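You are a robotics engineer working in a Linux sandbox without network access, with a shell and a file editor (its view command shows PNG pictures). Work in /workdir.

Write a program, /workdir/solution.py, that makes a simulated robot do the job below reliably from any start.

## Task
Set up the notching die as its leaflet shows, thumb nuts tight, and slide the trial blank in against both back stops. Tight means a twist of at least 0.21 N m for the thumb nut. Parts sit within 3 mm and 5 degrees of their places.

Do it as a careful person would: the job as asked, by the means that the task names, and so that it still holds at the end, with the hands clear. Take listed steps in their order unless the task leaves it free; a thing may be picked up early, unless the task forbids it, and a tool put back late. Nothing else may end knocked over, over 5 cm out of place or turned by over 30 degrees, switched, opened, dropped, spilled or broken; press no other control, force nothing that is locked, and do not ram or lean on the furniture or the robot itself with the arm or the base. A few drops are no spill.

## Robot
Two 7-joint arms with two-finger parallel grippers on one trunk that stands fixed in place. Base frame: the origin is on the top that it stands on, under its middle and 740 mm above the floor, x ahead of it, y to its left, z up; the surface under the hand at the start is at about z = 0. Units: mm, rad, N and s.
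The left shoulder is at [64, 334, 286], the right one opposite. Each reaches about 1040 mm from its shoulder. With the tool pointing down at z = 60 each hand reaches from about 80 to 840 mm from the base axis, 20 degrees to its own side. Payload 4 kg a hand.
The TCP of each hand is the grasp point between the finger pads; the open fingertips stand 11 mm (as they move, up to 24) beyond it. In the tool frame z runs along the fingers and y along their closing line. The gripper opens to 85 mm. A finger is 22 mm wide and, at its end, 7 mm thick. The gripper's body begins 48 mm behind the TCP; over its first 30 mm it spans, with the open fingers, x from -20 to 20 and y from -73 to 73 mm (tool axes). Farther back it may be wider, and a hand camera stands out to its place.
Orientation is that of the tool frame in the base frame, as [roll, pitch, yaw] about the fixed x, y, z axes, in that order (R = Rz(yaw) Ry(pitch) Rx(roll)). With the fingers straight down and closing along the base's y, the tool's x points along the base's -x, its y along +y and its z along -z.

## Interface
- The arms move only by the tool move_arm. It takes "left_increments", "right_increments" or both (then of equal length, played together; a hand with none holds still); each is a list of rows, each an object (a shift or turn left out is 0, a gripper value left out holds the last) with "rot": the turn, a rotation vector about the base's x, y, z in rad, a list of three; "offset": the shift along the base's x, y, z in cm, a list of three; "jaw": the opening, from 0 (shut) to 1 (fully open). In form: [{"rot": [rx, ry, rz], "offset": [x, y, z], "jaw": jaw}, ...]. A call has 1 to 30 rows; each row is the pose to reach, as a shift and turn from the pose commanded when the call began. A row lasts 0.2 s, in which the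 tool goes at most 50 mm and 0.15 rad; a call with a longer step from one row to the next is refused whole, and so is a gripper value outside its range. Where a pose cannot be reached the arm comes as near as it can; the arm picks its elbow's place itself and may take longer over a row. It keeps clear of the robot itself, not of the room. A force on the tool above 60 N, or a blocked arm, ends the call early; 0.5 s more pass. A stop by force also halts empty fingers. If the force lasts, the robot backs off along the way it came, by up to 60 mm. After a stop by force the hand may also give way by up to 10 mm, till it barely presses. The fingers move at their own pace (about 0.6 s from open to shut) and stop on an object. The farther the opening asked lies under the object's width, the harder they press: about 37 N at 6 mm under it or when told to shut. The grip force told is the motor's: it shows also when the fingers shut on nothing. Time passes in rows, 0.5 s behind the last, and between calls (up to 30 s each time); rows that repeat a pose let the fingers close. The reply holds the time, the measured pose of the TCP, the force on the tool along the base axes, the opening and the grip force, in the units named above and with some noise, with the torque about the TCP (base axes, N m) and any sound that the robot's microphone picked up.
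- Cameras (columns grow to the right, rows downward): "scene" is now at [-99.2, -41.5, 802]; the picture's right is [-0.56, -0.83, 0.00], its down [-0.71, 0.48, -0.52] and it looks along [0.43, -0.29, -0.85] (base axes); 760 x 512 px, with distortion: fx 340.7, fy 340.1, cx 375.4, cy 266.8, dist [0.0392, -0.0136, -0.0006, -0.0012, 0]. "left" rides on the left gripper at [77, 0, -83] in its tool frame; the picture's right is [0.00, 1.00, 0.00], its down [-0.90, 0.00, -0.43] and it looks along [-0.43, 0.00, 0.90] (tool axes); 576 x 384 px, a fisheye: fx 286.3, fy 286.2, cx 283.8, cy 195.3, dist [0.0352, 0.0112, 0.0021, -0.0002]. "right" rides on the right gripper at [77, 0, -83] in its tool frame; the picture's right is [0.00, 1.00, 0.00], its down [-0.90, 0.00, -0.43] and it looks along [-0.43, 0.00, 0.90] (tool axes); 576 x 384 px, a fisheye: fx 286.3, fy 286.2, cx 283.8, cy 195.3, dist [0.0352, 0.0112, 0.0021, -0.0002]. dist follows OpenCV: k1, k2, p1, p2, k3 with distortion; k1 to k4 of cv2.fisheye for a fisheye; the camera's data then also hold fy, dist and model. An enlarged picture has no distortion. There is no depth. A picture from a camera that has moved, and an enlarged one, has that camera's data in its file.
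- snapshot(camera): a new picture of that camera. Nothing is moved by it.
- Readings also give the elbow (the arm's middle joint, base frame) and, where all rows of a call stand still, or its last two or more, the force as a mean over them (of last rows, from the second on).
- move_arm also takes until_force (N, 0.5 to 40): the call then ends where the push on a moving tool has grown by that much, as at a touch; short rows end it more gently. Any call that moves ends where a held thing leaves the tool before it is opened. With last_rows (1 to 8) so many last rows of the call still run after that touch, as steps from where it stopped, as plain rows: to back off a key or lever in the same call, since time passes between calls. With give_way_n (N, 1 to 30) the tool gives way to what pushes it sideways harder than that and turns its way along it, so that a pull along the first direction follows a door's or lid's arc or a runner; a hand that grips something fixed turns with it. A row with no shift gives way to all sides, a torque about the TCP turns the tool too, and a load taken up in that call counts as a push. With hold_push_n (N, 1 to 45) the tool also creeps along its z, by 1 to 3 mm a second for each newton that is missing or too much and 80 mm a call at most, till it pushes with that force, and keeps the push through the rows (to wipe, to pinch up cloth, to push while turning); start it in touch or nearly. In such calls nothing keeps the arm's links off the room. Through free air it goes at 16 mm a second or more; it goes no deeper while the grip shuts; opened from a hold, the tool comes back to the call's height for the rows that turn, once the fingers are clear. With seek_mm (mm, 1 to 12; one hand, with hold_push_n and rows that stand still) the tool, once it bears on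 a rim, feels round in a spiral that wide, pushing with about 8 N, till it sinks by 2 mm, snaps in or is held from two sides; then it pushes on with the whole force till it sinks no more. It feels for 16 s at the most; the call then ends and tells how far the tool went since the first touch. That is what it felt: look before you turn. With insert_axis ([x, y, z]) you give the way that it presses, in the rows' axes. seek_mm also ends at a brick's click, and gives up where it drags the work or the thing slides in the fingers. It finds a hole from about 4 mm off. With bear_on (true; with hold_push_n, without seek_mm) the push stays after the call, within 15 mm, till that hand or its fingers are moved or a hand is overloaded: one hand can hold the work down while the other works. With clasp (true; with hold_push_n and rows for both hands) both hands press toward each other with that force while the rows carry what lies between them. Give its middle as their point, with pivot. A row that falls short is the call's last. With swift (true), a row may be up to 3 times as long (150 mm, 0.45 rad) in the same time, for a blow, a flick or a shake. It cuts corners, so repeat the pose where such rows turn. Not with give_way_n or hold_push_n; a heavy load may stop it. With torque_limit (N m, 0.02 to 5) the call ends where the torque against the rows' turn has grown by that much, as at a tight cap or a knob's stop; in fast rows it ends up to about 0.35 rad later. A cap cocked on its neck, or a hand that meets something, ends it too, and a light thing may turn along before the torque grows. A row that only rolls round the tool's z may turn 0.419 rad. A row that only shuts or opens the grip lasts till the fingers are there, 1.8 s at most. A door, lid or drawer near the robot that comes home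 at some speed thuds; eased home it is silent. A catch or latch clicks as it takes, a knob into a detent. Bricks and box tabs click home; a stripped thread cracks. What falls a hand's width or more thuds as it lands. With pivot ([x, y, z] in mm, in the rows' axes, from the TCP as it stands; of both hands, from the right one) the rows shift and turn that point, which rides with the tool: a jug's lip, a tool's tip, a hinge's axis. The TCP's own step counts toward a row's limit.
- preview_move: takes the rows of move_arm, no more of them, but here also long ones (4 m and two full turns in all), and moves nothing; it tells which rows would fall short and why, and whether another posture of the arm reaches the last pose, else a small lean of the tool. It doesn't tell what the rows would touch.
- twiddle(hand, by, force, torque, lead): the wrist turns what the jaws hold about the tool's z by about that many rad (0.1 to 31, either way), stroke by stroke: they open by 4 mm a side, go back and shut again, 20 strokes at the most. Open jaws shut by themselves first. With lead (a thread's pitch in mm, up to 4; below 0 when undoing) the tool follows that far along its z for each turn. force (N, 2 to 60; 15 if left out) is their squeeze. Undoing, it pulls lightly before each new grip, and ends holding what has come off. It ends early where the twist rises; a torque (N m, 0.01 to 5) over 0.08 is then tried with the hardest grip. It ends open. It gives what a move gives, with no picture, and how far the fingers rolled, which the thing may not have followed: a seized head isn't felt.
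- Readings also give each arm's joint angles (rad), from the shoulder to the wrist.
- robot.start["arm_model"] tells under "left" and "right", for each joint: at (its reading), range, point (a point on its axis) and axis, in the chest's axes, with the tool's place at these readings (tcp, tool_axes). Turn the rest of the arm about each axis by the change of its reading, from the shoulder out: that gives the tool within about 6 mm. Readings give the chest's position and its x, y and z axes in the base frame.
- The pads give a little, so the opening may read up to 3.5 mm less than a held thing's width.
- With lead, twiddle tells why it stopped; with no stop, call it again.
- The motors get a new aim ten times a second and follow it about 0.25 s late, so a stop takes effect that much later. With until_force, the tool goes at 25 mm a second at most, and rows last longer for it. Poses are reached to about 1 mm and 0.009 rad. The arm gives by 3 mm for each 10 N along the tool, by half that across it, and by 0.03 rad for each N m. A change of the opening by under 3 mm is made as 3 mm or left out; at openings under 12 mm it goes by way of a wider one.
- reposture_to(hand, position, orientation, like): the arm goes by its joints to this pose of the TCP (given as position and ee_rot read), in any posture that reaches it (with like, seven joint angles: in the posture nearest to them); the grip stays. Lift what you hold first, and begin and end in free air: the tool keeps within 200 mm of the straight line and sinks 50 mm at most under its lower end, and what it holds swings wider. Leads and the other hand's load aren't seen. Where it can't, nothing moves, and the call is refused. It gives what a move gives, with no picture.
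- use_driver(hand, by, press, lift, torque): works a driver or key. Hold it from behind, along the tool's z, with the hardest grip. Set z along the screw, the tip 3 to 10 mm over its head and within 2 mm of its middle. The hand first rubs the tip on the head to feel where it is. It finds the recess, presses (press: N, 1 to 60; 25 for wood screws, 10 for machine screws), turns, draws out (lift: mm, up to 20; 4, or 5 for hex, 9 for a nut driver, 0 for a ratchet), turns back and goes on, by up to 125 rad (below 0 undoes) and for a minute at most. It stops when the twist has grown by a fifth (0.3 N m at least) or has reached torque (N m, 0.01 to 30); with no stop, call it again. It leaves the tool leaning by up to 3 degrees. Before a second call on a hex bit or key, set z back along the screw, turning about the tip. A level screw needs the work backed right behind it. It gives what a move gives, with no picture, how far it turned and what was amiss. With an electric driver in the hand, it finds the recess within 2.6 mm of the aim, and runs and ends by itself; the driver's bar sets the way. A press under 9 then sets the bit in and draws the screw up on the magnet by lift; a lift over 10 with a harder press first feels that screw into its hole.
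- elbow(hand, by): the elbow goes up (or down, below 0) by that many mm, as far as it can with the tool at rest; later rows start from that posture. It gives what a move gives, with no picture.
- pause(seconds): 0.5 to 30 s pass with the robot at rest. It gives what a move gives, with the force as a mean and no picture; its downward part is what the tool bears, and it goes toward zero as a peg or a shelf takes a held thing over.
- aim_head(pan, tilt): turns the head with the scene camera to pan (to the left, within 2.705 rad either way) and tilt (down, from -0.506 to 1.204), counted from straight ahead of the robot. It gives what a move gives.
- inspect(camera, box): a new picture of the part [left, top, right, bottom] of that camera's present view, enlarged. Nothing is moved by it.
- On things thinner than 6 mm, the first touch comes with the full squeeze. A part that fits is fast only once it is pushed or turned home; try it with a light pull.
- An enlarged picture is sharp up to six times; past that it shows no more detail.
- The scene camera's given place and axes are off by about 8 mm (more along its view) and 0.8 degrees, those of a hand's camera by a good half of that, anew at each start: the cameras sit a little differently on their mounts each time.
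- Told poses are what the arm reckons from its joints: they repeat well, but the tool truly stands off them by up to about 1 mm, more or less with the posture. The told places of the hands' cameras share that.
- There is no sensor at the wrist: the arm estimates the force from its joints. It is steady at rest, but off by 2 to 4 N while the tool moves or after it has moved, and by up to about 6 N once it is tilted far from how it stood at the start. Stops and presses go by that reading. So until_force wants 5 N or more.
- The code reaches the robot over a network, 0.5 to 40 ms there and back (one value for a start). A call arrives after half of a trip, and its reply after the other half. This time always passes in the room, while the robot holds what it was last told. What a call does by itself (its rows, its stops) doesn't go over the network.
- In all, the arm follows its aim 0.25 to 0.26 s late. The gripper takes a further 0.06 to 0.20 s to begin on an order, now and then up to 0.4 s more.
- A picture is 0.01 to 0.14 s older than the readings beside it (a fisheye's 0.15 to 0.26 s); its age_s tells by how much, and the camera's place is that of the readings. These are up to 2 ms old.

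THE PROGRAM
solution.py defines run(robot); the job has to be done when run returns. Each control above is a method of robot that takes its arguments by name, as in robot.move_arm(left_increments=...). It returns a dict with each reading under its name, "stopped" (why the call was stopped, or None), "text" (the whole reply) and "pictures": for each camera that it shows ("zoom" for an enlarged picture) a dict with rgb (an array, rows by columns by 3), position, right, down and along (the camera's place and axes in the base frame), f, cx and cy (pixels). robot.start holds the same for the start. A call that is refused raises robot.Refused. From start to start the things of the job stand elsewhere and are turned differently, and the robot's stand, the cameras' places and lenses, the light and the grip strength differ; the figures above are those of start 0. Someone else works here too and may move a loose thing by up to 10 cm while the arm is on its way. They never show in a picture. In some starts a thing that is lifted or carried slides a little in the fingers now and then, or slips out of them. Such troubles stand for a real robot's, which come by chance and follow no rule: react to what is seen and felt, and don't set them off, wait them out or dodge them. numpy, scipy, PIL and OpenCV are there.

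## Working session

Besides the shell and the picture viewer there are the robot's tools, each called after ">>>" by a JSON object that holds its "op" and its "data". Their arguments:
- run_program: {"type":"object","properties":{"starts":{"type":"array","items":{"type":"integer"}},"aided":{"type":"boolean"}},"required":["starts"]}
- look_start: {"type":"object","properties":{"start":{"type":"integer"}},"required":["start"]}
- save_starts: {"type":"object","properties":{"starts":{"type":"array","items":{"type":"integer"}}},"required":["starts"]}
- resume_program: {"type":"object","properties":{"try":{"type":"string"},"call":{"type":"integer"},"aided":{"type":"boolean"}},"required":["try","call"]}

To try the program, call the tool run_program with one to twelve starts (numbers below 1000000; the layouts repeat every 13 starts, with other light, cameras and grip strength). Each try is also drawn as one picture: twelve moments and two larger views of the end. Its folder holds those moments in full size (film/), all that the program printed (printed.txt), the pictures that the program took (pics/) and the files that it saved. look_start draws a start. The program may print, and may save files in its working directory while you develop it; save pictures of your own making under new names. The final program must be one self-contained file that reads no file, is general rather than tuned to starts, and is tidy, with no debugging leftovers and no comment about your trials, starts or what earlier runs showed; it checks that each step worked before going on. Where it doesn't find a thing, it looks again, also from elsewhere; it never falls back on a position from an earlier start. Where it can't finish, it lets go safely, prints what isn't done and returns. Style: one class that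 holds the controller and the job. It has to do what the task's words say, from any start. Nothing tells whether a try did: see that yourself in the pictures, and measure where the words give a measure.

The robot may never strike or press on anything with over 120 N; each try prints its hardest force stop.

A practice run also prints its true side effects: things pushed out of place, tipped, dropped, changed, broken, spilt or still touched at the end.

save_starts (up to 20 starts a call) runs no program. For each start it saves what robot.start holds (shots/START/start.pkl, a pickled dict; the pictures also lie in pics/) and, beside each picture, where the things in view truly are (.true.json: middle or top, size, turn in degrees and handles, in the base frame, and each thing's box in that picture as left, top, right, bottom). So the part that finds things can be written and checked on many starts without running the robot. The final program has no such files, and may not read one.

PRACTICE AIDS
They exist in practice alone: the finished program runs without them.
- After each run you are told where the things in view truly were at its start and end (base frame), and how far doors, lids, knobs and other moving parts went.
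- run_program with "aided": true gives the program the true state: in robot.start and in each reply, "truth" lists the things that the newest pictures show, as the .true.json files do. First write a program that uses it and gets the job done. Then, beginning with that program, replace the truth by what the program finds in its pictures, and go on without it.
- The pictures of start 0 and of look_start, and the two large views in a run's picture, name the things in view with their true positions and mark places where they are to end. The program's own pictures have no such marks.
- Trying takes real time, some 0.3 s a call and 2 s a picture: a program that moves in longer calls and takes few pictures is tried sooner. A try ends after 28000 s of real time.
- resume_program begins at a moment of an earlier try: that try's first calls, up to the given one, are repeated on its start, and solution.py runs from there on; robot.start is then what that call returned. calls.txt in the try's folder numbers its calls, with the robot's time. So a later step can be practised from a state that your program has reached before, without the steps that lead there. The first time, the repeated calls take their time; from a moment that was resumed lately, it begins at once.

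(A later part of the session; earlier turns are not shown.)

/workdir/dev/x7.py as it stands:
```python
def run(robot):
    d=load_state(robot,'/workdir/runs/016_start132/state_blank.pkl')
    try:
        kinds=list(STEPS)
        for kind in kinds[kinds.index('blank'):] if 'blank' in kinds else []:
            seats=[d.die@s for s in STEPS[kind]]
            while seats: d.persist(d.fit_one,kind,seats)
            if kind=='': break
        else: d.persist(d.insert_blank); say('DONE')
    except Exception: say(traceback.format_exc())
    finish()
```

```bash
cd /workdir/dev && ls && cat dbg.py && cat rs.sh && cat build.py && cat x5.py && wc -l p*.py
```

```text
a.txt
b.txt
bak19
bak22
base.py
build.py
col.py
dbg.py
e1.py
e10.py
e11.py
e12.py
e13.py
e2.py
e3.py
e4.py
e5.py
e6.py
e7.py
e8.py
e9.py
ed.py
kin.py
l1.png
l2.png
l3.png
lay.py
m.png
m2.png
m3.png
mont.py
o0.png
o1.png
o10.png
o11.png
o12.png
o13.png
o14.png
o15.png
o16.png
o17.png
o2.png
o3.png
o4.png
o5.png
o6.png
o7.png
o8.png
o9.png
old_p4_blank.txt
p1_geo.py
p2_vis.py
p2b_det.py
p2c_job.py
p3_cls.py
p4_blank.py
par.pkl
rs.sh
sh.py
sheet.py
sheet0.png
sheet12.png
sheet4.png
sheet8.png
sol.py
st.py
t1.py
t10.py
t11.py
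t12.py
t13.py
t14.py
t15.py
t16.py
t17.py
t18.py
t19.py
t2.py
t20.py
t21.py
t22.py
t23.py
t24.py
t25.py
t26.py
t27.py
t28.py
t29.py
t3.py
t30.py
t31.py
t32.py
t33.py
t34.py
t35.py
t36.py
t37.py
t38.py
t39.py
t4.py
t5.py
t6.py
t7.py
t8.py
t9.py
tr.sh
truth.py
vis0.py
vis1.py
vw.py
x1.py
x2.py
x3.py
x4.py
x5.py
x6.py
x7.py
x8.py
import pickle, time, traceback
LOG=[]
class Tap:
    def __init__(s,robot): s._r=robot; s.start=robot.start; s.Refused=robot.Refused; s.n=0
    def __getattr__(s,name):
        def call(**kw):
            s.n+=1
            try: r=getattr(s._r,name)(**kw)
            except s.Refused as e:
                trace('REFUSED',name,e); raise
            h=kw.get('hand') or ('left' if 'left_increments' in kw else 'right')
            if name in('move_arm','reposture_to','twiddle'):
                trace(f"#{s.n} t={r['clock']} {name} {h[0]} n={len(kw.get(h+'_increments',[]))} p={r[h+'_position']} F={r[h+'_contact_force']} o={r[h+'_opening']} q={np.round(r[h+'_joint angles'],2).tolist()}",r['stopped'] or '',r.get('sound',''),r.get('heard',''))
            else: trace(f"#{s.n} {name}")
            return r
        return call
TR=open('trace.txt','w')
def trace(*a): print(*a,file=TR,flush=True)
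def say(*a): print(*a); trace(*a)
def fmt(p): return f"{np.round(p[:3,3],1).tolist()} yaw {np.degrees(heading(p[:3,0])):.1f} tilt {np.degrees(np.arccos(min(1,p[2,2]))):.1f}"
_pic=DieSetter.picture
def picture(self,camera,box):
    v=_pic(self,camera,box); v.id=len(LOG); z=dict(self.readings['pictures']['zoom']); z['rgb']=cv2.imencode('.png',z['rgb'],[cv2.IMWRITE_PNG_COMPRESSION,1])[1]
    LOG.append(dict(pic=z,camera=camera,mount=self.mount.get(camera,np.eye(4)),screens=v.screens,tool=self.tool(camera) if camera in HANDS else None,die=self.die,call=self.robot.n,truth=self.readings.get('truth'),
        things=[(t.kind,t.pose.copy()) for t in self.things],load=self.load and (self.load.thing.kind,self.load.grip.copy())))
    trace('  view',v.id,camera,'eye',v.eye[:3,3].round())
    return v
DieSetter.picture=picture
_align=align
def align(views,kind,pose,spread,screens=(),frame=None):
    p,s=_align(views,kind,pose,spread,screens,frame)
    for v in views: LOG[v.id].setdefault('fits',[]).append(dict(kind=kind,start=pose,pose=p,share=s,spread=spread,frame=frame,views=[w.id for w in views],screens=list(screens)))
    return p,s
def finish(): pickle.dump(LOG,open('views.pkl','wb'))
import os
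def wrap_method(name,show):
    f=getattr(DieSetter,name)
    def g(self,*a,**k):
        trace('>>',name,*[x.kind+' '+fmt(x.pose) if hasattr(x,'kind') else (x.thing.kind+' '+fmt(x.thing.pose)+f' {x.hand} cost {x.cost:.2f} tilt {np.degrees(np.arccos(-(x.thing.pose@x.grip)[2,2].clip(-1,1))):.0f}' if hasattr(x,'thing') else x if isinstance(x,str) else '' ) for x in a])
        try: r=f(self,*a,**k)
        except RuntimeError as e: trace('<< FAIL',name,e); raise
        if show: trace('<<',name,show(self,a,r))
        return r
    setattr(DieSetter,name,g)
def gf(p): return f"tip {np.round(moved(p,(0,0,24.3))).tolist()} dir {np.degrees(heading(p[:3,2])):.0f} roll {p[2,1]:.0f}"
for n,sh in dict(seek=lambda s,a,r:[fmt(t.pose) for t in s.loose(a[0])],see_held_blank=lambda s,a,r:(fmt(r),gf(s.load.grip)),pick=lambda s,a,r:r,put=None,drag=None,bring_out=None,set_aside=None,recover=None,pinch=None,hand_over=None,feed=None,push_blank=lambda s,a,r:r,
    calibrate=lambda s,a,r:r and (fmt(s.die),np.round(s.last_fit.x[:6]*[1,1,1,1e3,1e3,1e3],1).tolist()),
    check_seat=lambda s,a,r:fmt(inverse(s.die)@a[0].pose),tighten=lambda s,a,r:fmt(inverse(s.die)@a[0].pose),
    find=lambda s,a,r:[(np.round(t.pose[:3,3]).tolist(),round(float(t.match),2)) for t in r],
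    blank_in_die=lambda s,a,r:r is not None and fmt(r),see_blank=lambda s,a,r:fmt(r.pose),
    plan_pinch=lambda s,a,r:(r.hand,gf(r.grip),round(float(r.cost),2)),plan_handing=lambda s,a,r:(gf(r.grip),round(float(r.cost),2))).items(): wrap_method(n,sh)
def save_state(d,name):
    pickle.dump(({k:v for k,v in vars(d).items() if k not in('robot','readings','mishaps')},d.robot.start),open(name+'.pkl','wb')); trace('STATE',name,'after call',d.robot.n)
def load_state(robot,path,drop=('blank',)):
    st,start=pickle.load(open(path,'rb')); t=Tap(robot); now=dict(robot.start); t.start=start; d=DieSetter(t); vars(d).update(st); d.readings.update(now); return d
_persist=DieSetter.persist
def persist(self,step,*a):
    name=getattr(step,'__name__','')
    if name=='insert_blank' or (name=='fit_one' and len(a[1])==len(STEPS[a[0]])): save_state(self,'state_'+(a[0] if a else 'blank'))
    return _persist(self,step,*a)
DieSetter.persist=persist
def run(robot):
    d=DieSetter(Tap(robot))
    try: d.work()
    except Exception: say(traceback.format_exc())
    finish()
#!/bin/bash
# rs.sh RUN STATE [extra.py]: build a solution that goes on from a saved state
cat > /workdir/dev/x7.py <<F
def run(robot):
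    d=load_state(robot,'/workdir/runs/$1/state_$2.pkl')
    try:
        kinds=list(STEPS)
        for kind in kinds[kinds.index('$2'):] if '$2' in kinds else []:
            seats=[d.die@s for s in STEPS[kind]]
            while seats: d.persist(d.fit_one,kind,seats)
            if kind=='$4': break
        else: d.persist(d.insert_blank); say('DONE')
    except Exception: say(traceback.format_exc())
    finish()
F
python3 /workdir/dev/build.py dbg.py x7.py $3; grep "STATE state_$2" /workdir/runs/$1/trace.txt | head -1
"""python3 dev/build.py [extra.py ...]  -> solution.py (final parts + extras)"""
import sys,glob
parts=sorted(glob.glob('/workdir/dev/p[0-9]*.py'))
src=''.join(open(p).read() for p in parts)
open('/workdir/dev/sol.py','w').write(src)
for e in sys.argv[1:]: src+='\n\n'+open('/workdir/dev/'+e).read()
open('/workdir/solution.py','w').write(src)
print(len(src.splitlines()),'lines')
DieSetter.tighten=lambda self,nut: True
   357 p1_geo.py
   161 p2_vis.py
   201 p2b_det.py
   233 p2c_job.py
   892 p3_cls.py
   412 p4_blank.py
  2256 total
```

```bash
cd /workdir/dev && cat p4_blank.py
```

```text
    # ------------------------------------------------------------------ the blank

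    def aloft(self, hand, tool):
        """A pose above that of a level tool, and farther out where the arm cannot fold that close."""
        rise = max(60, 110 - tool[2, 3])
        reach = moved(tool, (0, 0, -WRIST)) + rise * Z - self.shoulder[hand]
        stretch = max(0, np.sqrt(max(0, 285 ** 2 - reach[2] ** 2)) / np.hypot(*reach[:2]) - 1)
        return shift(*(stretch * reach[:2]), rise) @ tool

    def overhangs(self, pose):
        """Places to pinch the blank in some pose: the shut tool, and the ways it may come, each with its opening."""
        if on_stand(pose) and self.stand:
            for flat in ledge_tools(self.stand.pose):
                yield flat, [pitched(self.stand.pose, flat, gap) for gap in (8, 22)]
            return
        for grip in rim_grips():
            lower = moved(shift(z=-LEAVE_OPENING / 2 - 7) @ pose @ grip, PAD)
            if np.maximum(lower[:, 2], self.edge - lower[:, 0]).min() > 4:
                yield pose @ grip, [(pose @ grip, LEAVE_OPENING)]

    def ledges(self, blank, pose):
        """The ways of a hand to an overhang of the blank, if that lay in some pose, and up with it."""
        around = {hand: self.surroundings(hand, blank) for hand in HANDS}
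        for hand in HANDS:
            around[hand].bodies.append(prism(rectangle(self.edge, self.wall, -1500, 1500), -60, 0))
        for (flat, approaches), hand in product(self.overhangs(pose), HANDS):
            grip = from_behind(inverse(pose) @ flat)
            cost = pinch_cost(grip) + 3 * tried(blank, flat)
            for rank, (tool, opening) in enumerate(approaches if cost < np.inf else ()):
                outside = withdrawn(tool, grip, pose[:3, 2])
                stations = [(tool, opening, None) for tool in (self.aloft(hand, outside), outside, tool)]
                stations.append((self.aloft(hand, tool), 1, cargo("blank", grip)))
                way = opening and self.way(hand, stations, around[hand])
                if way:
                    way.cost += cost + 0.7 * rank
                    yield SimpleNamespace(**vars(way), hand=hand, flat=flat, grip=grip, tool=tool, outside=outside,
                                          opening=opening)
                    break

    def feed_way(self, hand, grip, around):
        """The way of a hand that leads the blank as far into the die as it can and draws back, or None."""
        for depth in (27, 15, 3):
            tools = [self.die @ feeding(x, z) @ sagging(grip) for x, z in ((-85, 67.5), (-55, 67.5), (depth, 65))]
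            outside = withdrawn(tools[-1], grip)
            stations = [(self.aloft(hand, tools[0]), 1, cargo("blank", grip))] + [(tool, 1, None) for tool in tools]
            stations += [(tool, LEAVE_OPENING, None) for tool in (tools[-1], outside, self.aloft(hand, outside))]
            way = self.way(hand, stations, around)
            if way:
                way.cost += (27 - depth) / 40
                return SimpleNamespace(**vars(way), tools=tools, outside=outside)
        return None

    def plan_feed(self, hand, grip, around):
        """Like feed_way, but the arm also has to be able to get there."""
        way = self.feed_way(hand, grip, around)
        if way:
            way.cost += self.access(hand, way.joints, around, 1, cargo("blank", grip))
        return way if way and way.cost < np.inf else None

    def plan_pinch(self, blank):
        """The best way to pinch the blank, or None; a grip that also suits the die saves handing it over."""
        best = None
        for ledge in sorted(self.ledges(blank, blank.pose), key=lambda ledge: ledge.cost):
            hand, limit = ledge.hand, best.cost if best else np.inf
            if ledge.cost > limit:
                break
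            around = self.surroundings(hand, blank)
            feed = self.plan_feed(hand, ledge.grip, around)
            ledge.cost += feed.cost if feed else HANDING_COST * (1 + 0.4 * (hand == self.nearer_hand()))
            if ledge.cost < limit:
                ledge.cost += self.access(hand, ledge.last, around, 1, cargo("blank", ledge.grip))
            if ledge.cost < limit:
                ledge.cost += self.access(hand, ledge.joints, self.surroundings(hand), int(OPEN), None)
            best = ledge if ledge.cost < limit else best
        return best

    def track(self, blank):
        """Shifts that lead the blank over free bench till it overhangs the edge where it can be pinched."""
        grid, spin = GRID[::3, ::3], turn(Z, heading(blank.pose[:3, 0]))
        free = (self.free_bench(blank) > 0) | (GRID[..., 0] < self.edge + 12)
        covered = (abs((grid[:41, :41] - grid[20, 20]) @ spin[:2, :2]) < SHAPES["blank"].size[:2] / 2).all(2)
        room = cv2.erode((distance_to(~free) - distance_to(free))[::3, ::3], covered.astype(np.uint8))
        row = abs(grid[:, 0, 0] - self.edge - BRINK).argmin()
        room[:row] = -50
        start = tuple(index // 3 for index in cells(blank.pose[:3, 3]))
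        total, previous = spreading(1 + 30 * np.exp(-room.clip(-50, 50) / 5), start)
        for _ in range(8):
            column = total[row].argmin()
            points = [(self.edge + BRINK, grid[row, column, 1])]
            if next(self.ledges(blank, shift(*points[0]) @ spin), None):
                cell = previous[row * grid.shape[1] + column]
                while cell >= 0 and previous[cell] >= 0:
                    points.append(grid.reshape(-1, 2)[cell])
                    cell = previous[cell]
                return [np.r_[point - blank.pose[:2, 3], 0] for point in points[::4][::-1]]
            total[row, max(column - 7, 0):column + 8] = np.inf
        raise RuntimeError("the blank cannot be slid to the edge of the bench")

    def plan_haul(self, blank):
        """The press with the fingertips that takes the blank farthest along its track."""
        track, around, best = self.track(blank), {hand: self.surroundings(hand, blank) for hand in HANDS}, None
        for (_, tool, opening), hand in product(pressings("blank", blank.pose), self.mount):
            hover, tip = shift(z=20) @ tool @ shift(z=-80), moved(tool, (0, 0, fingertip(opening)))
            for count in range(len(best.path) if best else 0, len(track)):
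                path = track[:count + 1]
                tools = [hover, tool] + [shift(*point) @ tool for point in path] + [shift(*path[-1]) @ hover]
                backed = (tip + path)[:, 0].min() - opening / 2 > self.edge + BRINK - 4
                way = backed and self.way(hand, [(pose, opening, None) for pose in tools], around[hand])
                if not way or way.gap < 5 or self.shunned(hand, way.joints):
                    break
                best = SimpleNamespace(hand=hand, joints=way.joints, tool=tool, opening=opening, path=path)
        if best is None:
            raise RuntimeError("no hand can slide the blank")
        return best

    def see_blank(self):
        """Measures the blank from two sides, and by it the stand when it is first seen."""
        blank, views = self.find("blank")[0], []
        for _ in range(2):
            views.append(self.look_from_afar(blank.pose[:3, 3], 320, 260, [view.eye for view in views]))
            self.take_in(views[-1])
        tipped = 0.01 * (blank.pose[2, 2] < 0.9995)
        fits = [align(views, "blank", blank.pose, scale * np.array((3, 3, 0.7, tipped, tipped, 0.03)),
                      self.bodies(blank)) for scale in (1, 4)]
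        blank.pose, share = max(fits, key=lambda fit: round(fit[1], 1))
        if share < 0.6 or not self.knows(blank):
            self.forget(blank)
            raise RuntimeError("the blank is not where it was")
        if self.stand is None and on_stand(blank.pose):
            pose = shift(z=STAND_TOP - blank.pose[2, 3]) @ blank.pose @ STAND
            self.stand = SimpleNamespace(kind="stand", pose=pose, loose=False)
            self.things.append(self.stand)
        return blank

    def pinch(self, blank, ledge):
        """Takes the blank by its faces where it overhangs."""
        hand, views = ledge.hand, []
        self.travel(hand, ledge.joints, ledge.opening)
        for near in (False, True):
            if near:
                self.move(hand, ledge.outside, step=12, rest=2)
            views.append(self.look(hand, blank.pose[:3, 3], 200))
        pose, share = align(views, "blank", blank.pose, (3, 3, 2, 0, 0, 0.02), self.bodies(blank))
        blank.failed.append(ledge.flat)
        if share < 0.7 or apart(pose, blank.pose)[0] > 9:
            raise RuntimeError("the blank lies otherwise than it was seen")
        if self.follow(hand, [ledge.tool], step=5, rest=1, until_force=8):
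            self.move(hand, ledge.outside, step=8)
            raise RuntimeError("the fingers met something under the blank")
        self.set_jaws(hand, 0)
        load = SimpleNamespace(thing=blank, hand=hand, width=1, grip=ledge.grip, jams=0)
        if not self.holding(load):
            self.set_jaws(hand, ledge.opening)
            self.move(hand, ledge.outside, step=8)
            raise RuntimeError("the blank was not gripped")
        self.load = load
        self.move(hand, shift(z=15) @ ledge.tool, self.aloft(hand, ledge.tool), step=8, rest=2)
        self.mat |= footprint(placed(SHAPES["blank"].bodies, blank.pose), 0) & ~self.stuff & (GRID[..., 0] > self.edge)

    def measure_grip(self, view):
        """Tells whether a picture from the other hand shows how the blank sits in the fingers, and notes that."""
        load = self.load
        tool = self.tool(load.hand)
        pads, expected = tool @ shift(*PAD.mean(0)), tool @ inverse(load.grip)
        screens = self.bodies()[DIE_BODIES:] + placed(SHAPES["blank"].bodies, expected)
        die, share = align([view], "die", self.die, (4, 4, 4, 0.006, 0.006, 0.006), screens)
        if share > 0.8 and apart(expected, self.die)[0] < 250:
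            view.eye = self.die @ inverse(die) @ view.eye
        fits = [align([view], "blank", pads @ turn(Y, angle) @ inverse(pads) @ expected,
                      (8, 3, 8, 0.01, 0.1, 0.01), frame=pads) for angle in (0, 0.1, -0.1, 0.35, -0.35, 0.6, -0.6)]
        pose, share = max(fits, key=lambda fit: fit[1])
        if share > 0.8:
            grip = from_behind(inverse(pose) @ tool)
            tip = moved(grip, (0, 0, fingertip(1)))
            load.grip = level(*tip[:2], 0, heading(grip[:3, 2]), np.sign(grip[2, 1]) * np.pi / 2)
        return share > 0.8

    def see_held_blank(self, point):
        """Brings the other hand's camera over the held blank; returns the blank's pose."""
        hand, eyes = self.load.hand, []
        for _ in range(3):
            view = self.look_from_afar(point, 320, 280, eyes, [HANDS[hand == "left"]])
            eyes.append(view.eye)
            if self.measure_grip(view):
                return self.tool(hand) @ inverse(self.load.grip)
        raise RuntimeError("the blank is not seen in the fingers")

    def plan_handing(self, giver, taker):
        """Where one hand holds the blank out, and in which grip the other takes it by the opposite edge."""
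        grip, around, grips, best = self.load.grip, self.surroundings(taker, other=self.parked(giver)), [], None
        for cost, other in edge_grips():
            if len(grips) < 4 or cost < grips[3][0] - 0.5:
                feed = self.plan_feed(taker, other, around)
                grips = sorted(grips + [(cost + (feed.cost if feed else HANDING_COST), other)], key=lambda g: g[0])
        around, untidy = self.surroundings(giver), ndimage.uniform_filter(np.float32(~self.mat), int(240 / CELL))
        for x, y, z, yaw in product((300, 400), range(-240, 241, 120), (170, 260), np.arange(24) * np.pi / 12):
            pose = shift(x, y, z) @ turn(Z, yaw)
            effort, held = 2 * untidy[cells((x, y))] + z / 200, pose @ grip
            if held[1, 2] * self.shoulder[giver][1] > -200 or best and effort + grips[0][0] > best.cost:
                continue
            stations = [(held, 1, cargo("blank", grip)), (withdrawn(held, grip), HANDING_OPENING, None)]
            giving = self.way(giver, stations, around)
            for cost, other in grips[:4] if giving else ():
                tool = pose @ turn(Z, np.pi) @ other
                stations = [(withdrawn(tool, other), HANDING_OPENING, None), (tool, HANDING_OPENING, None)]
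                taking = self.way(taker, stations, self.surroundings(taker, other=giving.joints))
                cost += effort + giving.cost + (taking.cost if taking else np.inf)
                if cost < (best.cost if best else np.inf):
                    best = SimpleNamespace(cost=cost, giving=giving.joints, taking=taking.joints, grip=other)
        if best is None:
            raise RuntimeError("the blank cannot be handed over")
        return best

    def hand_over(self):
        """Passes the blank to the other hand, which first measures how it is held."""
        load, blank, giver = self.load, self.load.thing, self.load.hand
        taker = HANDS[giver == "left"]
        plan = self.plan_handing(giver, taker)
        self.travel(giver, plan.giving)
        planned = self.tool(giver) @ inverse(load.grip)
        pose = self.see_held_blank(planned[:3, 3])
        if max(np.divide(apart(pose, planned), (25, 0.2))) > 1:
            return
        flat = shift(*pose[:3, 3]) @ turn(Z, heading(pose[:3, 0]) + np.pi)
        tool = flat @ plan.grip
        self.travel(taker, plan.taking, HANDING_OPENING)
        self.move(taker, withdrawn(tool, plan.grip), rest=1)
        touched = self.follow(taker, [tool], step=5, rest=1, until_force=8)
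        taken = SimpleNamespace(thing=blank, hand=taker, width=1, grip=plan.grip, jams=0)
        if not touched:
            self.set_jaws(taker, 0)
        if touched or not self.holding(taken):
            self.set_jaws(taker, HANDING_OPENING)
            self.move(taker, withdrawn(tool, plan.grip), step=10)
            raise RuntimeError("the other hand did not get the blank")
        self.load = taken
        self.set_jaws(giver, HANDING_OPENING)
        self.move(giver, withdrawn(self.tool(giver), load.grip), step=10)

    def feed(self, way):
        """Leads the held blank, watched by the other hand, more than half way in under the strippers, and lets go."""
        load, hand = self.load, self.load.hand
        mate, mouth = HANDS[hand == "left"], moved(self.die, (-90, 0, STUD_TOP))
        self.travel(hand, way.joints)
        self.see_held_blank(mouth)
        watched = self.feed_way(hand, load.grip, self.surroundings(hand, other=self.joints(mate)))
        if not watched:
            self.park(mate)
        around = self.surroundings(hand, other=self.joints(mate))
        way = watched or self.feed_way(hand, load.grip, around)
        if way is None:
            return
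        self.go(hand, way.joints)
        self.move(hand, way.tools[0], step=10, rest=2)
        if watched and self.measure_grip(self.look(mate, mouth, 240)):
            way = self.feed_way(hand, load.grip, around)
            if way is None:
                raise RuntimeError("the blank has shifted in the fingers")
            self.move(hand, way.tools[0], step=5, rest=1)
        if self.follow(hand, way.tools[1:], step=4.5, rest=1, until_force=10):
            load.jams += 1
            self.move(hand, way.tools[0], self.aloft(hand, way.tools[0]), step=8)
            raise RuntimeError("the blank does not go in under the strippers")
        self.load, self.fed = None, True
        self.forget(load.thing)
        self.set_jaws(hand, LEAVE_OPENING)
        self.move(hand, way.outside, step=8, rest=2)
        self.move(hand, self.aloft(hand, way.outside), step=12)

    def blank_in_die(self, view):
        """The blank's pose in the die's frame, if a picture shows it under the strippers."""
        die, screens = self.see_die(view), self.bodies()[3:]
        fits = [align([view], "blank", die @ shift(x) @ HOME, (6, 0.5, 0.4, 0, 0, 0.015), screens)
                for x in range(0, -81, -16)]
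        pose, share = max(fits, key=lambda fit: fit[1])
        return inverse(die) @ pose if share > 0.65 else None

    def push_blank(self, pose):
        """Pushes the blank on with the shut fingers; tells whether it is felt and seen to be at both stops."""
        options, along, start = [], self.die[:3, 0], pose[0, 3] - 12
        for (cost, tool), hand in product(pushings(), self.mount):
            tools = [self.die @ shift(x, 0, z) @ tool for x, z in ((start, 60), (start, 0), (0, 0), (-10, 110))]
            way = self.way(hand, [(tool, 0, None) for tool in tools], self.surroundings(hand))
            options += [(cost + way.cost + (hand != self.active), hand, way.joints, tools)] if way else []
        if not options:
            raise RuntimeError("no hand can get behind the blank")
        _, hand, joints, (_, behind, home, above) = min(options, key=lambda option: option[0])
        self.travel(hand, joints, 0)
        self.move(hand, shift(z=25) @ behind, step=25)
        if self.follow(hand, [behind], step=5, until_force=7):
            raise RuntimeError("the fingers met something behind the blank")
        if not self.follow(hand, [shift(*-4 * along) @ home], step=3, rest=1, until_force=12):
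            self.follow(hand, [shift(*4 * along) @ home], step=0.5, rest=1, until_force=7)
        short = difference(self.tool(hand), home)[:3] @ along
        self.follow(hand, [shift(*-10 * along) @ self.tool(hand)], step=3)
        self.move(hand, above, step=15, rest=2, opening=OPEN)
        pose = self.blank_in_die(self.look(hand, moved(self.die, HOME[:3, 3]), 160))
        return abs(short) < 3 and pose is not None and abs(pose[0, 3]) < 1.2 and abs(pose[1, 0]) < 0.012

    def insert_blank(self):
        """Takes the blank one stage on, from wherever it is; tells whether it is then at the stops."""
        if self.load:
            hand = self.load.hand
            way = self.load.jams < 2 and self.plan_feed(hand, self.load.grip, self.surroundings(hand))
            if way:
                self.feed(way)
            else:
                self.hand_over()
            return False
        if self.fed:
            pose = self.blank_in_die(self.look_from_afar(moved(self.die, (-40, 0, PLATE_TOP)), 280, 190))
            if pose is not None:
                return self.push_blank(pose)
            self.fallen.add("blank")
        blank = self.see_blank()
        ledge = self.plan_pinch(blank)
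        if ledge:
            self.pinch(blank, ledge)
            return False
        self.fallen.add("blank")
        if blank.pose[0, 3] > self.edge + 150:
            self.survey([(self.edge + 130, blank.pose[1, 3])], 420)
        self.drag(blank, self.plan_haul(blank))
        return False

    # ------------------------------------------------------------------ the job

    def fit_one(self, kind, seats):
        """Tries to put a part on one of the empty seats, which then leaves the list."""
        if self.load:
            self.set_aside(self.free_spots(self.load.thing))
        things = self.find(kind, len(seats))[:len(seats)]
        plans = [plan for plan in (self.plan_pick(thing, seats) for thing in things) if plan]
        if not plans:
            self.bring_out(things[0])
            return False
        plan = min(plans, key=lambda plan: plan.cost)
        if not self.pick(plan):
            return False
        seats.pop(self.put(seats))
        return True

    def recover(self):
        """After a mishap: notes whether the load is lost, and gets the hand up into free air."""
        hand, load, self.load = self.active, self.load, None
        self.command("pause", seconds=1)
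        if load and self.holding(load):
            self.load = load
        elif load:
            load.thing.pose = self.tool(load.hand) @ inverse(load.grip)
            self.lose(load.thing)
        if hand and self.tool(hand)[2, 3] < 150:
            self.follow(hand, [self.aloft(hand, self.tool(hand))], step=8, until_force=20)

    def persist(self, step, *arguments):
        """Repeats a step until it tells that it is done."""
        failures = 0
        for _ in range(ROUNDS):
            try:
                if step(*arguments):
                    return
            except self.mishaps as mishap:
                failures += 1
                with suppress(*self.mishaps):
                    self.recover()
                if failures == TRIES:
                    raise
                print(f"Trying again, since {mishap}.")
        raise RuntimeError("it did not work in many tries")

    def give_up(self):
        """Lowers what a hand holds until it rests on something, and lets go."""
        load = self.load
        if load:
            tool = self.tool(load.hand)
            self.follow(load.hand, [shift(z=10 - tool[2, 3]) @ tool], step=5, until_force=8)
            if load.thing.kind != "blank":
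                return self.let_go(80)
            self.load = None
            self.set_jaws(load.hand, LEAVE_OPENING)
            outside = withdrawn(shift(z=5) @ self.tool(load.hand), load.grip)
            self.move(load.hand, outside, self.aloft(load.hand, outside), step=8)

    def work(self):
        try:
            self.persist(self.find_die)
            self.survey(self.die[:2, 3] + PLACES, 460)
            for hand in set(HANDS) - set(self.mount):
                with suppress(*self.mishaps):
                    self.calibrate(hand, self.die)
            for kind, seats in STEPS.items():
                seats = [self.die @ seat for seat in seats]
                while seats:
                    self.persist(self.fit_one, kind, seats)
                self.undone.pop(0)
            for nut in [thing for thing in self.things if thing.kind == "nut" and not thing.loose]:
                self.persist(self.tighten, nut)
            self.undone.pop(0)
            self.persist(self.insert_blank)
            print("The die is set up and the blank is in.")
        except (*self.mishaps, LookupError) as reason:
            print(f"Stopped, since {reason}. Not done: {', '.join(self.undone)}.")
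            with suppress(*self.mishaps):
                self.give_up()
        with suppress(*self.mishaps):
            for hand in HANDS:
                self.park(hand)


def run(robot):
    DieSetter(robot).work()
```

```bash
cd /workdir/dev && sed -n 1,450p p3_cls.py
```

```text
# ---------------------------------------------------------------------------- controller and job

AIR = 16.0
STRIDE = np.array([1, 1, 1, 1, 1, 1, 0.5])
ROUNDS, TRIES = 40, 10
DRAG_FORCE = 28
TWIST, TIGHT = 0.35, 0.26
PLACES = np.array([(-200, -330), (120, -330), (120, 0), (120, 330), (-200, 330), (-200, 0)])
MOUNT_ERROR = np.array([4, 4, 7, 0.007, 0.007, 0.007])
DIE_BODIES = len(SHAPES["die"].bodies)


def loose_thing(kind, pose, match, doubt):
    """A part as it was sighted; failed lists the tool poses in which it was tried before."""
    return SimpleNamespace(kind=kind, pose=pose, match=match, doubt=doubt, loose=True, failed=[])


def tried(thing, tool):
    """How often a thing was reached for in about this way."""
    return sum(sum(np.divide(apart(tool, failed), (15, 0.25))) < 1 for failed in thing.failed)


class DieSetter:
    """Finds the die and its parts and puts them together, with whichever arm suits each step.

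    A step that did not work raises RuntimeError and is tried again; LookupError ends the job.
    """

    def __init__(self, robot):
        self.robot, self.readings = robot, dict(robot.start)
        chest, axes = np.array(self.readings["chest position"]), np.array(self.readings["chest axes"])
        self.shoulder = {}
        for hand in HANDS:
            foot, hinge = self.readings["arm_model"][hand]["point"][:2]
            self.shoulder[hand] = chest + np.array([foot[0], foot[1], hinge[2]]) @ axes
        self.mishaps = (RuntimeError, robot.Refused)
        self.mount = {}
        self.offset = {hand: np.zeros(3) for hand in HANDS}
        self.refused = {hand: [] for hand in HANDS}
        self.dead_ends = {hand: [] for hand in HANDS}
        self.active = None
        self.die = None
        self.things = []
        self.mistakes = []
        self.last_seen = {}
        self.fallen = set()
        self.eyes = []
        self.load = None
        self.stand = None
        self.fed = False
        self.undone = [f"setting the {kind}s" for kind in STEPS] + ["tightening the nuts", "sliding the blank in"]
        self.mat = np.zeros(GRID.shape[:2], bool)
        self.stuff = np.zeros(GRID.shape[:2], bool)
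        self.map_obstacles()

    # ------------------------------------------------------------------ readings and plain moves

    def command(self, control, **arguments):
        """Calls one of the robot's controls; returns why it was stopped, or None."""
        self.readings.update(getattr(self.robot, control)(**arguments))
        stopped = self.readings["stopped"]
        if self.load and ("left the tool" in (stopped or "") or not self.holding(self.load)):
            raise RuntimeError(f"the {self.load.thing.kind} slipped")
        return stopped

    def tool(self, hand):
        spin = Rotation.from_euler("xyz", self.readings[f"{hand}_ee_rot"]).as_rotvec()
        return shift(*(self.readings[f"{hand}_position"] + self.offset[hand])) @ turn(spin)

    def joints(self, hand):
        return SIGNS[hand] * self.readings[f"{hand}_joint angles"]

    def opening(self, hand):
        return int(np.clip(round(self.readings[f"{hand}_opening"]), 0, OPEN))

    def carries(self, hand):
        return self.load is not None and self.load.hand == hand

    def nearer_hand(self, pose=None):
        """The hand whose arm stands nearer to a pose, by default to the die."""
        place = (self.die if pose is None else pose)[:3, 3]
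        return min(HANDS, key=lambda hand: np.linalg.norm(self.shoulder[hand] - place))

    def rows(self, hand, poses, opening=None):
        start, rows = self.tool(hand), []
        for pose in poses:
            vector = difference(start, pose)
            rows.append({"offset": (vector[:3] / 10).tolist(), "rot": vector[3:].tolist()})
            if opening is not None:
                rows[-1]["jaw"] = float(opening / OPEN)
        return {f"{hand}_increments": rows}

    def follow(self, hand, poses, step=48.0, rest=0, opening=None, **options):
        """Leads the tool through poses, at most step mm a row; returns why it was stopped."""
        poses = list(poses) + [poses[-1]] * rest
        while poses:
            path = [self.tool(hand)]
            for pose in poses:
                start, vector = path[-1], difference(path[-1], pose)
                length, angle = apart(start, pose)
                count = int(max(length / step, angle / 0.14)) + 1
                path += [advanced(start, vector * k / count) for k in range(1, count + 1)]
            stopped = self.command("move_arm", **self.rows(hand, path[1:22], opening), **options)
            if stopped:
                return stopped
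            if apart(self.tool(hand), path[:22][-1])[0] > 25:
                return "the arm fell short"
            poses = path[22:]
        return None

    def move(self, hand, *poses, **options):
        """Like follow, for free air, where nothing may stop the tool.

        Rows count from the commanded pose, which lies beyond the tool's while that presses on
        something. What is left over from such a start is made up for.
        """
        stopped = self.follow(hand, poses, **options)
        if not stopped and apart(self.tool(hand), poses[-1])[0] > 2.5:
            stopped = self.follow(hand, poses[-1:], **options)
        length, angle = apart(self.tool(hand), poses[-1])
        if stopped or length > 4 or angle > 0.05:
            raise RuntimeError(f"the {hand} hand did not get through: {stopped or 'it fell short'}")

    def reposture(self, hand, joints):
        """Goes to a posture by the joints; returns False if the robot refuses to."""
        tool = forward(self.shoulder[hand], joints)[2]
        angles = Rotation.from_matrix(tool[:3, :3]).as_euler("xyz")
        try:
            stopped = self.command("reposture_to", hand=hand, position=(tool[:3, 3] - self.offset[hand]).tolist(),
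                                   orientation=angles.tolist(), like=(SIGNS[hand] * joints).tolist())
        except self.robot.Refused:
            return False
        if stopped:
            raise RuntimeError(f"the {hand} arm did not get through: {stopped}")
        return True

    # ------------------------------------------------------------------ keeping clear

    def map_obstacles(self):
        """Reads from the bench map its near edge, the wall, and distances from clutter, bulky things and leaflets."""
        x, middle = GRID[..., 0], 330 if self.die is None else self.die[0, 3]
        unknown = ~broad(self.mat, 26) & ~footprint(self.bodies(), 12)
        leaflets = np.logical_or.accumulate(broad(unknown & (x > middle + 110), 56), axis=0)
        bulky = broad(unknown & (x > middle - 100), 56)
        fall = self.mat[:-5].mean(1) - self.mat[5:].mean(1)
        self.wall = max(middle + 340, x[(fall * (x[5:, 0] > middle + 340)).argmax(), 0])
        self.edge = x[2 + (fall * (x[5:, 0] < 0)).argmin(), 0]
        self.barriers = [(distance_to(self.stuff & (x > self.edge + 12)) - CELL / 2, HOLDER_TOP, 0),
                         (distance_to(bulky), 110, 0), (distance_to(leaflets) - 10, 275, 0.3)]

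    def bodies(self, without=None):
        """The solid bodies of the die and of all known things that are not in a hand."""
        found = [] if self.die is None else placed(SHAPES["die"].bodies, self.die)
        for thing in self.things:
            if thing is not without and not (self.load and thing is self.load.thing):
                found += placed(SHAPES[thing.kind].bodies, thing.pose)
        return found

    def surroundings(self, hand, without=None, other=None):
        """What an arm has to keep clear of. The other arm is in a given posture, holds something, or is parked."""
        mate, bodies = HANDS[hand == "left"], self.bodies(without)
        if other is None and self.carries(mate):
            other = self.joints(mate)
            bodies += placed(SHAPES[self.load.thing.kind].bodies, self.tool(mate) @ inverse(self.load.grip))
        joints = self.parked(mate) if other is None else other
        tool = forward(self.shoulder[mate], joints)[2]
        robot = TRUNK + links(self.shoulder[mate], joints)
        robot.append((moved(tool, (20, 0, -110)), moved(tool, (0, 0, -50)), 85))
        return SimpleNamespace(bodies=bodies, robot=robot)

    def room(self, hand, joints, around, opening, load=None, floor=None):
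        """The least gap that a posture leaves, less a reserve for the arm and for the robot itself.

        load holds points of a carried thing in the tool frame; floor is the height to stay above.
        """
        tool = forward(self.shoulder[hand], joints)[2]
        column, upper, fore, wrist = links(self.shoulder[hand], joints)
        local = gripper(opening).points[::1 if floor is None else 3]
        local = local if load is None else np.vstack([local, load])
        arm = np.vstack([np.linspace(start, end, 8) for start, end, _ in (fore, wrist)])
        points = np.vstack([moved(tool, local), arm])
        radii = np.r_[np.zeros(len(local)), np.full(len(arm), fore[2])]
        gaps = np.maximum(points[:, 2], self.edge - points[:, 0])
        gaps[:len(local)] += np.where(local[:, 2] < -30, -3, 99)
        if floor is not None:
            gaps = np.minimum(gaps, points[:, 2] - floor)
        gaps = np.minimum(gaps, self.wall - 10 - points[:, 0])
        for distance, height, lean in self.barriers:
            beside = distance[cells(points - lean * points[:, 2:] * X)]
            gaps = np.minimum(gaps, np.maximum(beside, points[:, 2] - height))
        low, high = points.min(0), points.max(0)
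        for body in around.bodies:
            if np.linalg.norm(body.middle.clip(low, high) - body.middle) < body.reach + 75:
                gaps = np.minimum(gaps, (points @ body.planes[:, :3].T + body.planes[:, 3]).max(1))
        gaps[len(local):] -= 10
        for start, end, radius in around.robot + [column]:
            gaps = np.minimum(gaps, segment_distance(points, start, end) - radius - 12)
        own = np.r_[:len(local), len(local) + 10:len(points)]
        gaps[own] = np.minimum(gaps[own], segment_distance(points[own], *upper[:2]) - upper[2] - 12)
        return (gaps - radii).min()

    def nearest(self, hand, tool, joints):
        """The posture for a tool pose that lies nearest to a given one, or None if it is far."""
        options = postures(self.shoulder[hand], tool)
        best = min(options, key=lambda q: np.linalg.norm(q - joints), default=None)
        return best if best is not None and abs(best - joints).max() < 1.2 else None

    def route(self, hand, start, goal, around, opening, load, effort=1500):
        """Postures that lead to a goal through free air when the joints go straight between them, or None."""
        def room(joints):
            return self.room(hand, joints, around, opening, load, floor=30)

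        def free(joints):
            return (allowed(joints, 0.03) and all(abs(joints - q).max() > 0.2 for q in self.refused[hand])
                    and room(joints) >= min(air, *(gap - 2 + air * np.linalg.norm(joints - q) for q, gap in ends)))

        ends, air, hints = [(joints, room(joints)) for joints in (start, goal)], AIR, []
        for joints in (start, goal):
            lifted = joints
            for rise in (60, 140, 220, 300):
                lifted = self.nearest(hand, shift(z=rise) @ forward(self.shoulder[hand], joints)[2], lifted)
                if lifted is None:
                    break
                hints.append(lifted)
            for lean, bend in ((0.1, 1.6), (-0.3, 1.75)):
                hints += [np.r_[joints[0], lean, 0, bend, wrist] for wrist in
                          (joints[4:], *((0, np.pi - lean - bend, roll) for roll in (start[6], goal[6])))]
        chain = shortest([start, goal] + list(filter(free, hints)), free)
        for air in (AIR, AIR / 2):
            chain = chain or explored(start, goal, hints, free, effort // 2)
        return chain

    def access(self, hand, joints, around, opening, load):
        """A cost for the way from a posture out to the parked one; infinite if none is found."""
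        outside = np.r_[self.parked(hand)[:6], joints[6]]
        for cost, effort in ((0, 0), (2.5, 300)):
            if self.route(hand, joints, outside, around, opening, load, effort):
                return cost
        return np.inf

    def travel(self, hand, goal, opening=None):
        """Takes an arm to a posture through free air, once the other arm is out of the way."""
        if not self.carries(HANDS[hand == "left"]):
            self.park(HANDS[hand == "left"])
        self.go(hand, goal, opening)

    def go(self, hand, goal, opening=None):
        """Takes an arm to a posture, by another way wherever the robot refuses one."""
        mate, self.active = HANDS[hand == "left"], hand
        load = cargo(self.load.thing.kind, self.load.grip) if self.carries(hand) else None
        around = self.surroundings(hand, other=None if self.carries(mate) else self.joints(mate))
        self.refused[hand].clear()
        for stride in (1.3, 0.5, 0.5, 0.3, 0.3):
            route = self.route(hand, self.joints(hand), goal, around, self.opening(hand), load)
            if route is None:
                break
            steps = [joints for start, end in zip(route, route[1:]) for joints in
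                     np.linspace(start, end, int((abs(end - start) * STRIDE).max() / stride) + 2)[1:]]
            refused = next((joints for joints in steps if not self.reposture(hand, joints)), None)
            if refused is None or abs(self.joints(hand) - goal).max() < 0.35:
                return self.move(hand, forward(self.shoulder[hand], goal)[2], rest=1, opening=opening)
            if stride < 1 and min(abs(refused - end).max() for end in (goal, self.joints(hand))) > 0.25:
                self.refused[hand].append(refused)
        self.dead_ends[hand].append(goal)
        raise RuntimeError(f"the {hand} arm finds no free way")

    def shunned(self, hand, joints):
        """A cost for postures like those to which no way was found before."""
        return 3 * sum(abs(joints - end).max() < 0.4 for end in self.dead_ends[hand])

    def parked(self, hand):
        """The posture of an arm that is turned aside, high above the bench."""
        side = np.sign(self.shoulder[hand][1])
        return np.array([1.65 * side, 0.08, 0, 1.64, 0, 1.42, self.joints(hand)[6].clip(-2.5, 2.5)])

    def park(self, hand):
        if abs(self.joints(hand) - self.parked(hand)).max() > 0.25:
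            self.go(hand, self.parked(hand))

    # ------------------------------------------------------------------ looking

    def picture(self, camera, box):
        self.command("inspect", camera=camera, box=[int(edge) for edge in box])
        view = make_view(self.readings["pictures"]["zoom"], self.mount.get(camera, np.eye(4)))
        robot = TRUNK[:3] + [link for hand in HANDS for link in links(self.shoulder[hand], self.joints(hand))
                             [:2 if hand == camera else 4]]
        view.screens = [rod(start, end, radius + 8) for start, end, radius in robot]
        for hand in HANDS:
            if hand == camera:
                tool = view.told @ inverse(CAMERA)
                self.offset[hand] = tool[:3, 3] - self.readings[f"{hand}_position"]
            view.screens += placed(gripper(self.opening(hand)).bodies, self.tool(hand))
        return view

    def look(self, hand, point, half):
        """An enlarged picture from a hand's camera of what lies within half mm of a point."""
        lens = self.robot.start["pictures"][hand]
        size = np.array(lens["rgb"].shape[1::-1])
        local = moved(inverse(self.tool(hand) @ CAMERA @ self.mount.get(hand, np.eye(4))), point)
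        aside = np.hypot(*local[:2]) + 1e-6
        centre = (lens["cx"], lens["cy"]) + lens["f"] * np.arctan2(aside, local[2]) * local[:2] / aside
        reach = min(lens["f"] * np.arctan(half / np.linalg.norm(local)), size[1] / 2)
        centre = centre.clip(reach, size - reach)
        return self.picture(hand, np.r_[centre - reach, centre + reach])

    def look_from_afar(self, point, distance, half, earlier=(), hands=None):
        """Takes a hand to where it has a clear view of a point, unlike the earlier views, and looks."""
        options = []
        for hand, yaw, tilt in product(hands or self.mount, YAWS, (0, 0.3, -0.3, 0.6)):
            upright = turn(Z, yaw) @ turn(Y, tilt) @ DOWN
            sight = moved(upright @ CAMERA @ turn(X, 0.2), (0, 0, distance))
            tool = shift(*(point - sight)) @ upright
            for joints in postures(self.shoulder[hand], tool, [0])[:1]:
                alike = [apart(eye, tool @ CAMERA) for eye in earlier]
                cost = (0.3 * np.linalg.norm(joints - self.joints(hand)) + strain(joints) + abs(tilt)
                        + 2 * (hand != self.active) + self.shunned(hand, joints)
                        + sum(4 * np.exp(-(length / 400) ** 2 - (angle / 1.1) ** 2) for length, angle in alike))
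                options.append((cost, hand, joints, moved(tool, CAMERA[:3, 3])))
        ring = point + np.c_[circle(0, 0, half / 2, 8), np.zeros(8)]
        robot = [rod(*link) for hand in HANDS for link in
                 links(self.shoulder[hand], self.joints(hand))[:4 if self.carries(hand) else 1]]
        robot += [rod(*part) for part in TRUNK[:3]]
        options.sort(key=lambda option: option[0] + 3 * hidden(ring, option[3], robot, 0).mean())
        for _, hand, joints, _ in options:
            if self.room(hand, joints, self.surroundings(hand), int(OPEN), floor=30) > AIR:
                self.travel(hand, joints, OPEN)
                return self.look(hand, point, half)
        raise RuntimeError("no hand can get a view of the place")

    def find_die(self):
        """Finds the die with the head's camera and makes sure of it with a hand's."""
        height, width = self.robot.start["pictures"]["scene"]["rgb"].shape[:2]
        for pan in (None, 0.0, -0.8, 0.8):
            if pan is not None:
                for hand in HANDS:
                    self.park(hand)
                self.command("aim_head", pan=pan, tilt=1.0)
                self.command("pause", seconds=0.5)
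            view = self.picture("scene", (0, 0, width, height))
            shown = ~silhouette(view, view.screens, 0)
            for pose in patches(view, "die", colours(view, shown), shown, 0.28)[:2]:
                if self.calibrate(self.nearer_hand(pose), pose):
                    return True
        raise RuntimeError("the die was not found")

    def calibrate(self, hand, rough):
        """Measures the die and how a hand's camera is mounted, from three sides."""
        earlier, views, poses = [], [], []
        for side in (0, 1, -1, 0, 1, -1):
            distance, half = (310, 240) if side else (420, 330)
            view = self.look_from_afar(moved(rough, (0, 95 * side, SHOE_TOP)), distance, half, earlier, [hand])
            earlier.append(view.eye)
            shown = ~silhouette(view, view.screens, 4)
            found = patches(view, "die", colours(view, shown), shown, 0.45)
            if not found and not views:
                return False
            if found:
                pose, share = align([view], "die", found[0], (5, 5, 3, 0.01, 0.01, 0.04))
                rough = pose if share > 0.7 or not views else rough
                if share > 0.7:
                    views.append(view)
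                    poses.append(pose)
            if len(views) == 3:
                break
        if len(views) < 3:
            return False
        points = SHAPES["die"].edges[::5, :3]

        def misfit(values):
            mount, die = nudge(values[:6]), shift(*values[6:8]) @ turn(Z, values[8])
            errors = [project(view, moved(view.eye @ inverse(view.told @ mount) @ die, points))
                      - project(view, moved(pose, points)) for view, pose in zip(views, poses)]
            kept = (values[6:] - first[6:]) * (30, 30, 9000) * (self.die is not None)
            return np.r_[np.ravel(errors) * 3 / np.sqrt(len(points)), values[:6] / MOUNT_ERROR, kept]

        known = rough if self.die is None else self.die
        first = np.r_[np.zeros(6), known[:2, 3], heading(known[:3, 0])]
        fit = least_squares(misfit, first, x_scale="jac")
        self.mount[hand] = nudge(fit.x[:6])
        self.die = shift(*fit.x[6:8]) @ turn(Z, fit.x[8])
        for view in views:
            view.eye = view.told @ self.mount[hand]
            self.take_in(view)
        return True

    def take_in(self, view):
        """Brings the list of loose things and the bench map up to date with a picture."""
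        fixed = placed(SHAPES["die"].bodies, self.die)
        for thing in self.things:
            if not thing.loose:
                fixed += placed(SHAPES[thing.kind].bodies, thing.pose)
        shown = ~silhouette(view, view.screens, 4) & ~silhouette(view, fixed, 2)
        if shown.mean() < 0.05:
            return
        layers = colours(view, shown)
        seen = overhead(view, shown, 0) > 0.99
        green = seen & (overhead(view, layers["mat"], 0) > 0.5)
        mat = broad(green, 10)
        for thing in [thing for thing in self.things if thing.loose]:
            form, eye = SHAPES[thing.kind], view.eye[:3, 3]
            rays = moved(thing.pose, 0.4 * form.middle + 0.6 * form.edges[:, :3]) - eye
            if mat[cells(eye - rays * eye[2] / np.minimum(rays[:, 2:], -1))].mean() > 0.85:
                self.forget(thing)
        for kind, pose, match in sightings(view, layers, shown, fixed, self.fallen):
            self.note(kind, pose, match, apart(view.eye, pose)[0])
        for thing in self.loose("stop"):
            if seen[cells(thing.pose[:3, 3])] and hollow(view, centre("stop", thing.pose)):
                self.dismiss(thing)
        explained = overhead(view, silhouette(view, self.bodies(), 5), 0) > 0
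        self.mat |= mat
        self.stuff |= broad(seen & ~green & ~explained, 6)
        self.stuff &= ~self.mat & ~footprint(self.bodies(), 4)
        self.map_obstacles()

    def knows(self, thing):
        return any(thing is other for other in self.things)

    def forget(self, thing):
        self.things = [other for other in self.things if other is not thing]
        self.last_seen[thing.kind] = thing.pose[:2, 3]

    def lose(self, thing):
        """Notes that a thing has fallen, and may now lie anyhow."""
        self.forget(thing)
        self.fallen.add(thing.kind)

    def dismiss(self, thing):
        """Strikes off something that was taken for a part by mistake."""
        self.things = [other for other in self.things if other is not thing]
        self.mistakes.append((thing.kind, thing.pose))

    def note(self, kind, pose, match, distance):
        """Lists a sighted thing, unless something at its place was seen better before."""
        doubt = distance / match ** 2
        if abs(pose[1, 3] - self.die[1, 3]) > 620:
            return
        rivals = [thing for thing in self.things if thing.loose and overlap(thing.kind, thing.pose, kind, pose)]
        if any(overlap(*mistake, kind, pose) for mistake in self.mistakes if distance > 300):
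            return
        for thing in rivals:
            unmoved = np.linalg.norm(centre(thing.kind, thing.pose) - centre(kind, pose)) < 12
            if thing.doubt < doubt and (unmoved or thing.kind != kind):
                return
        same = next((thing for thing in rivals if thing.kind == kind), None)
        for thing in rivals:
            if thing is not same:
                self.forget(thing)
        if same is None:
```

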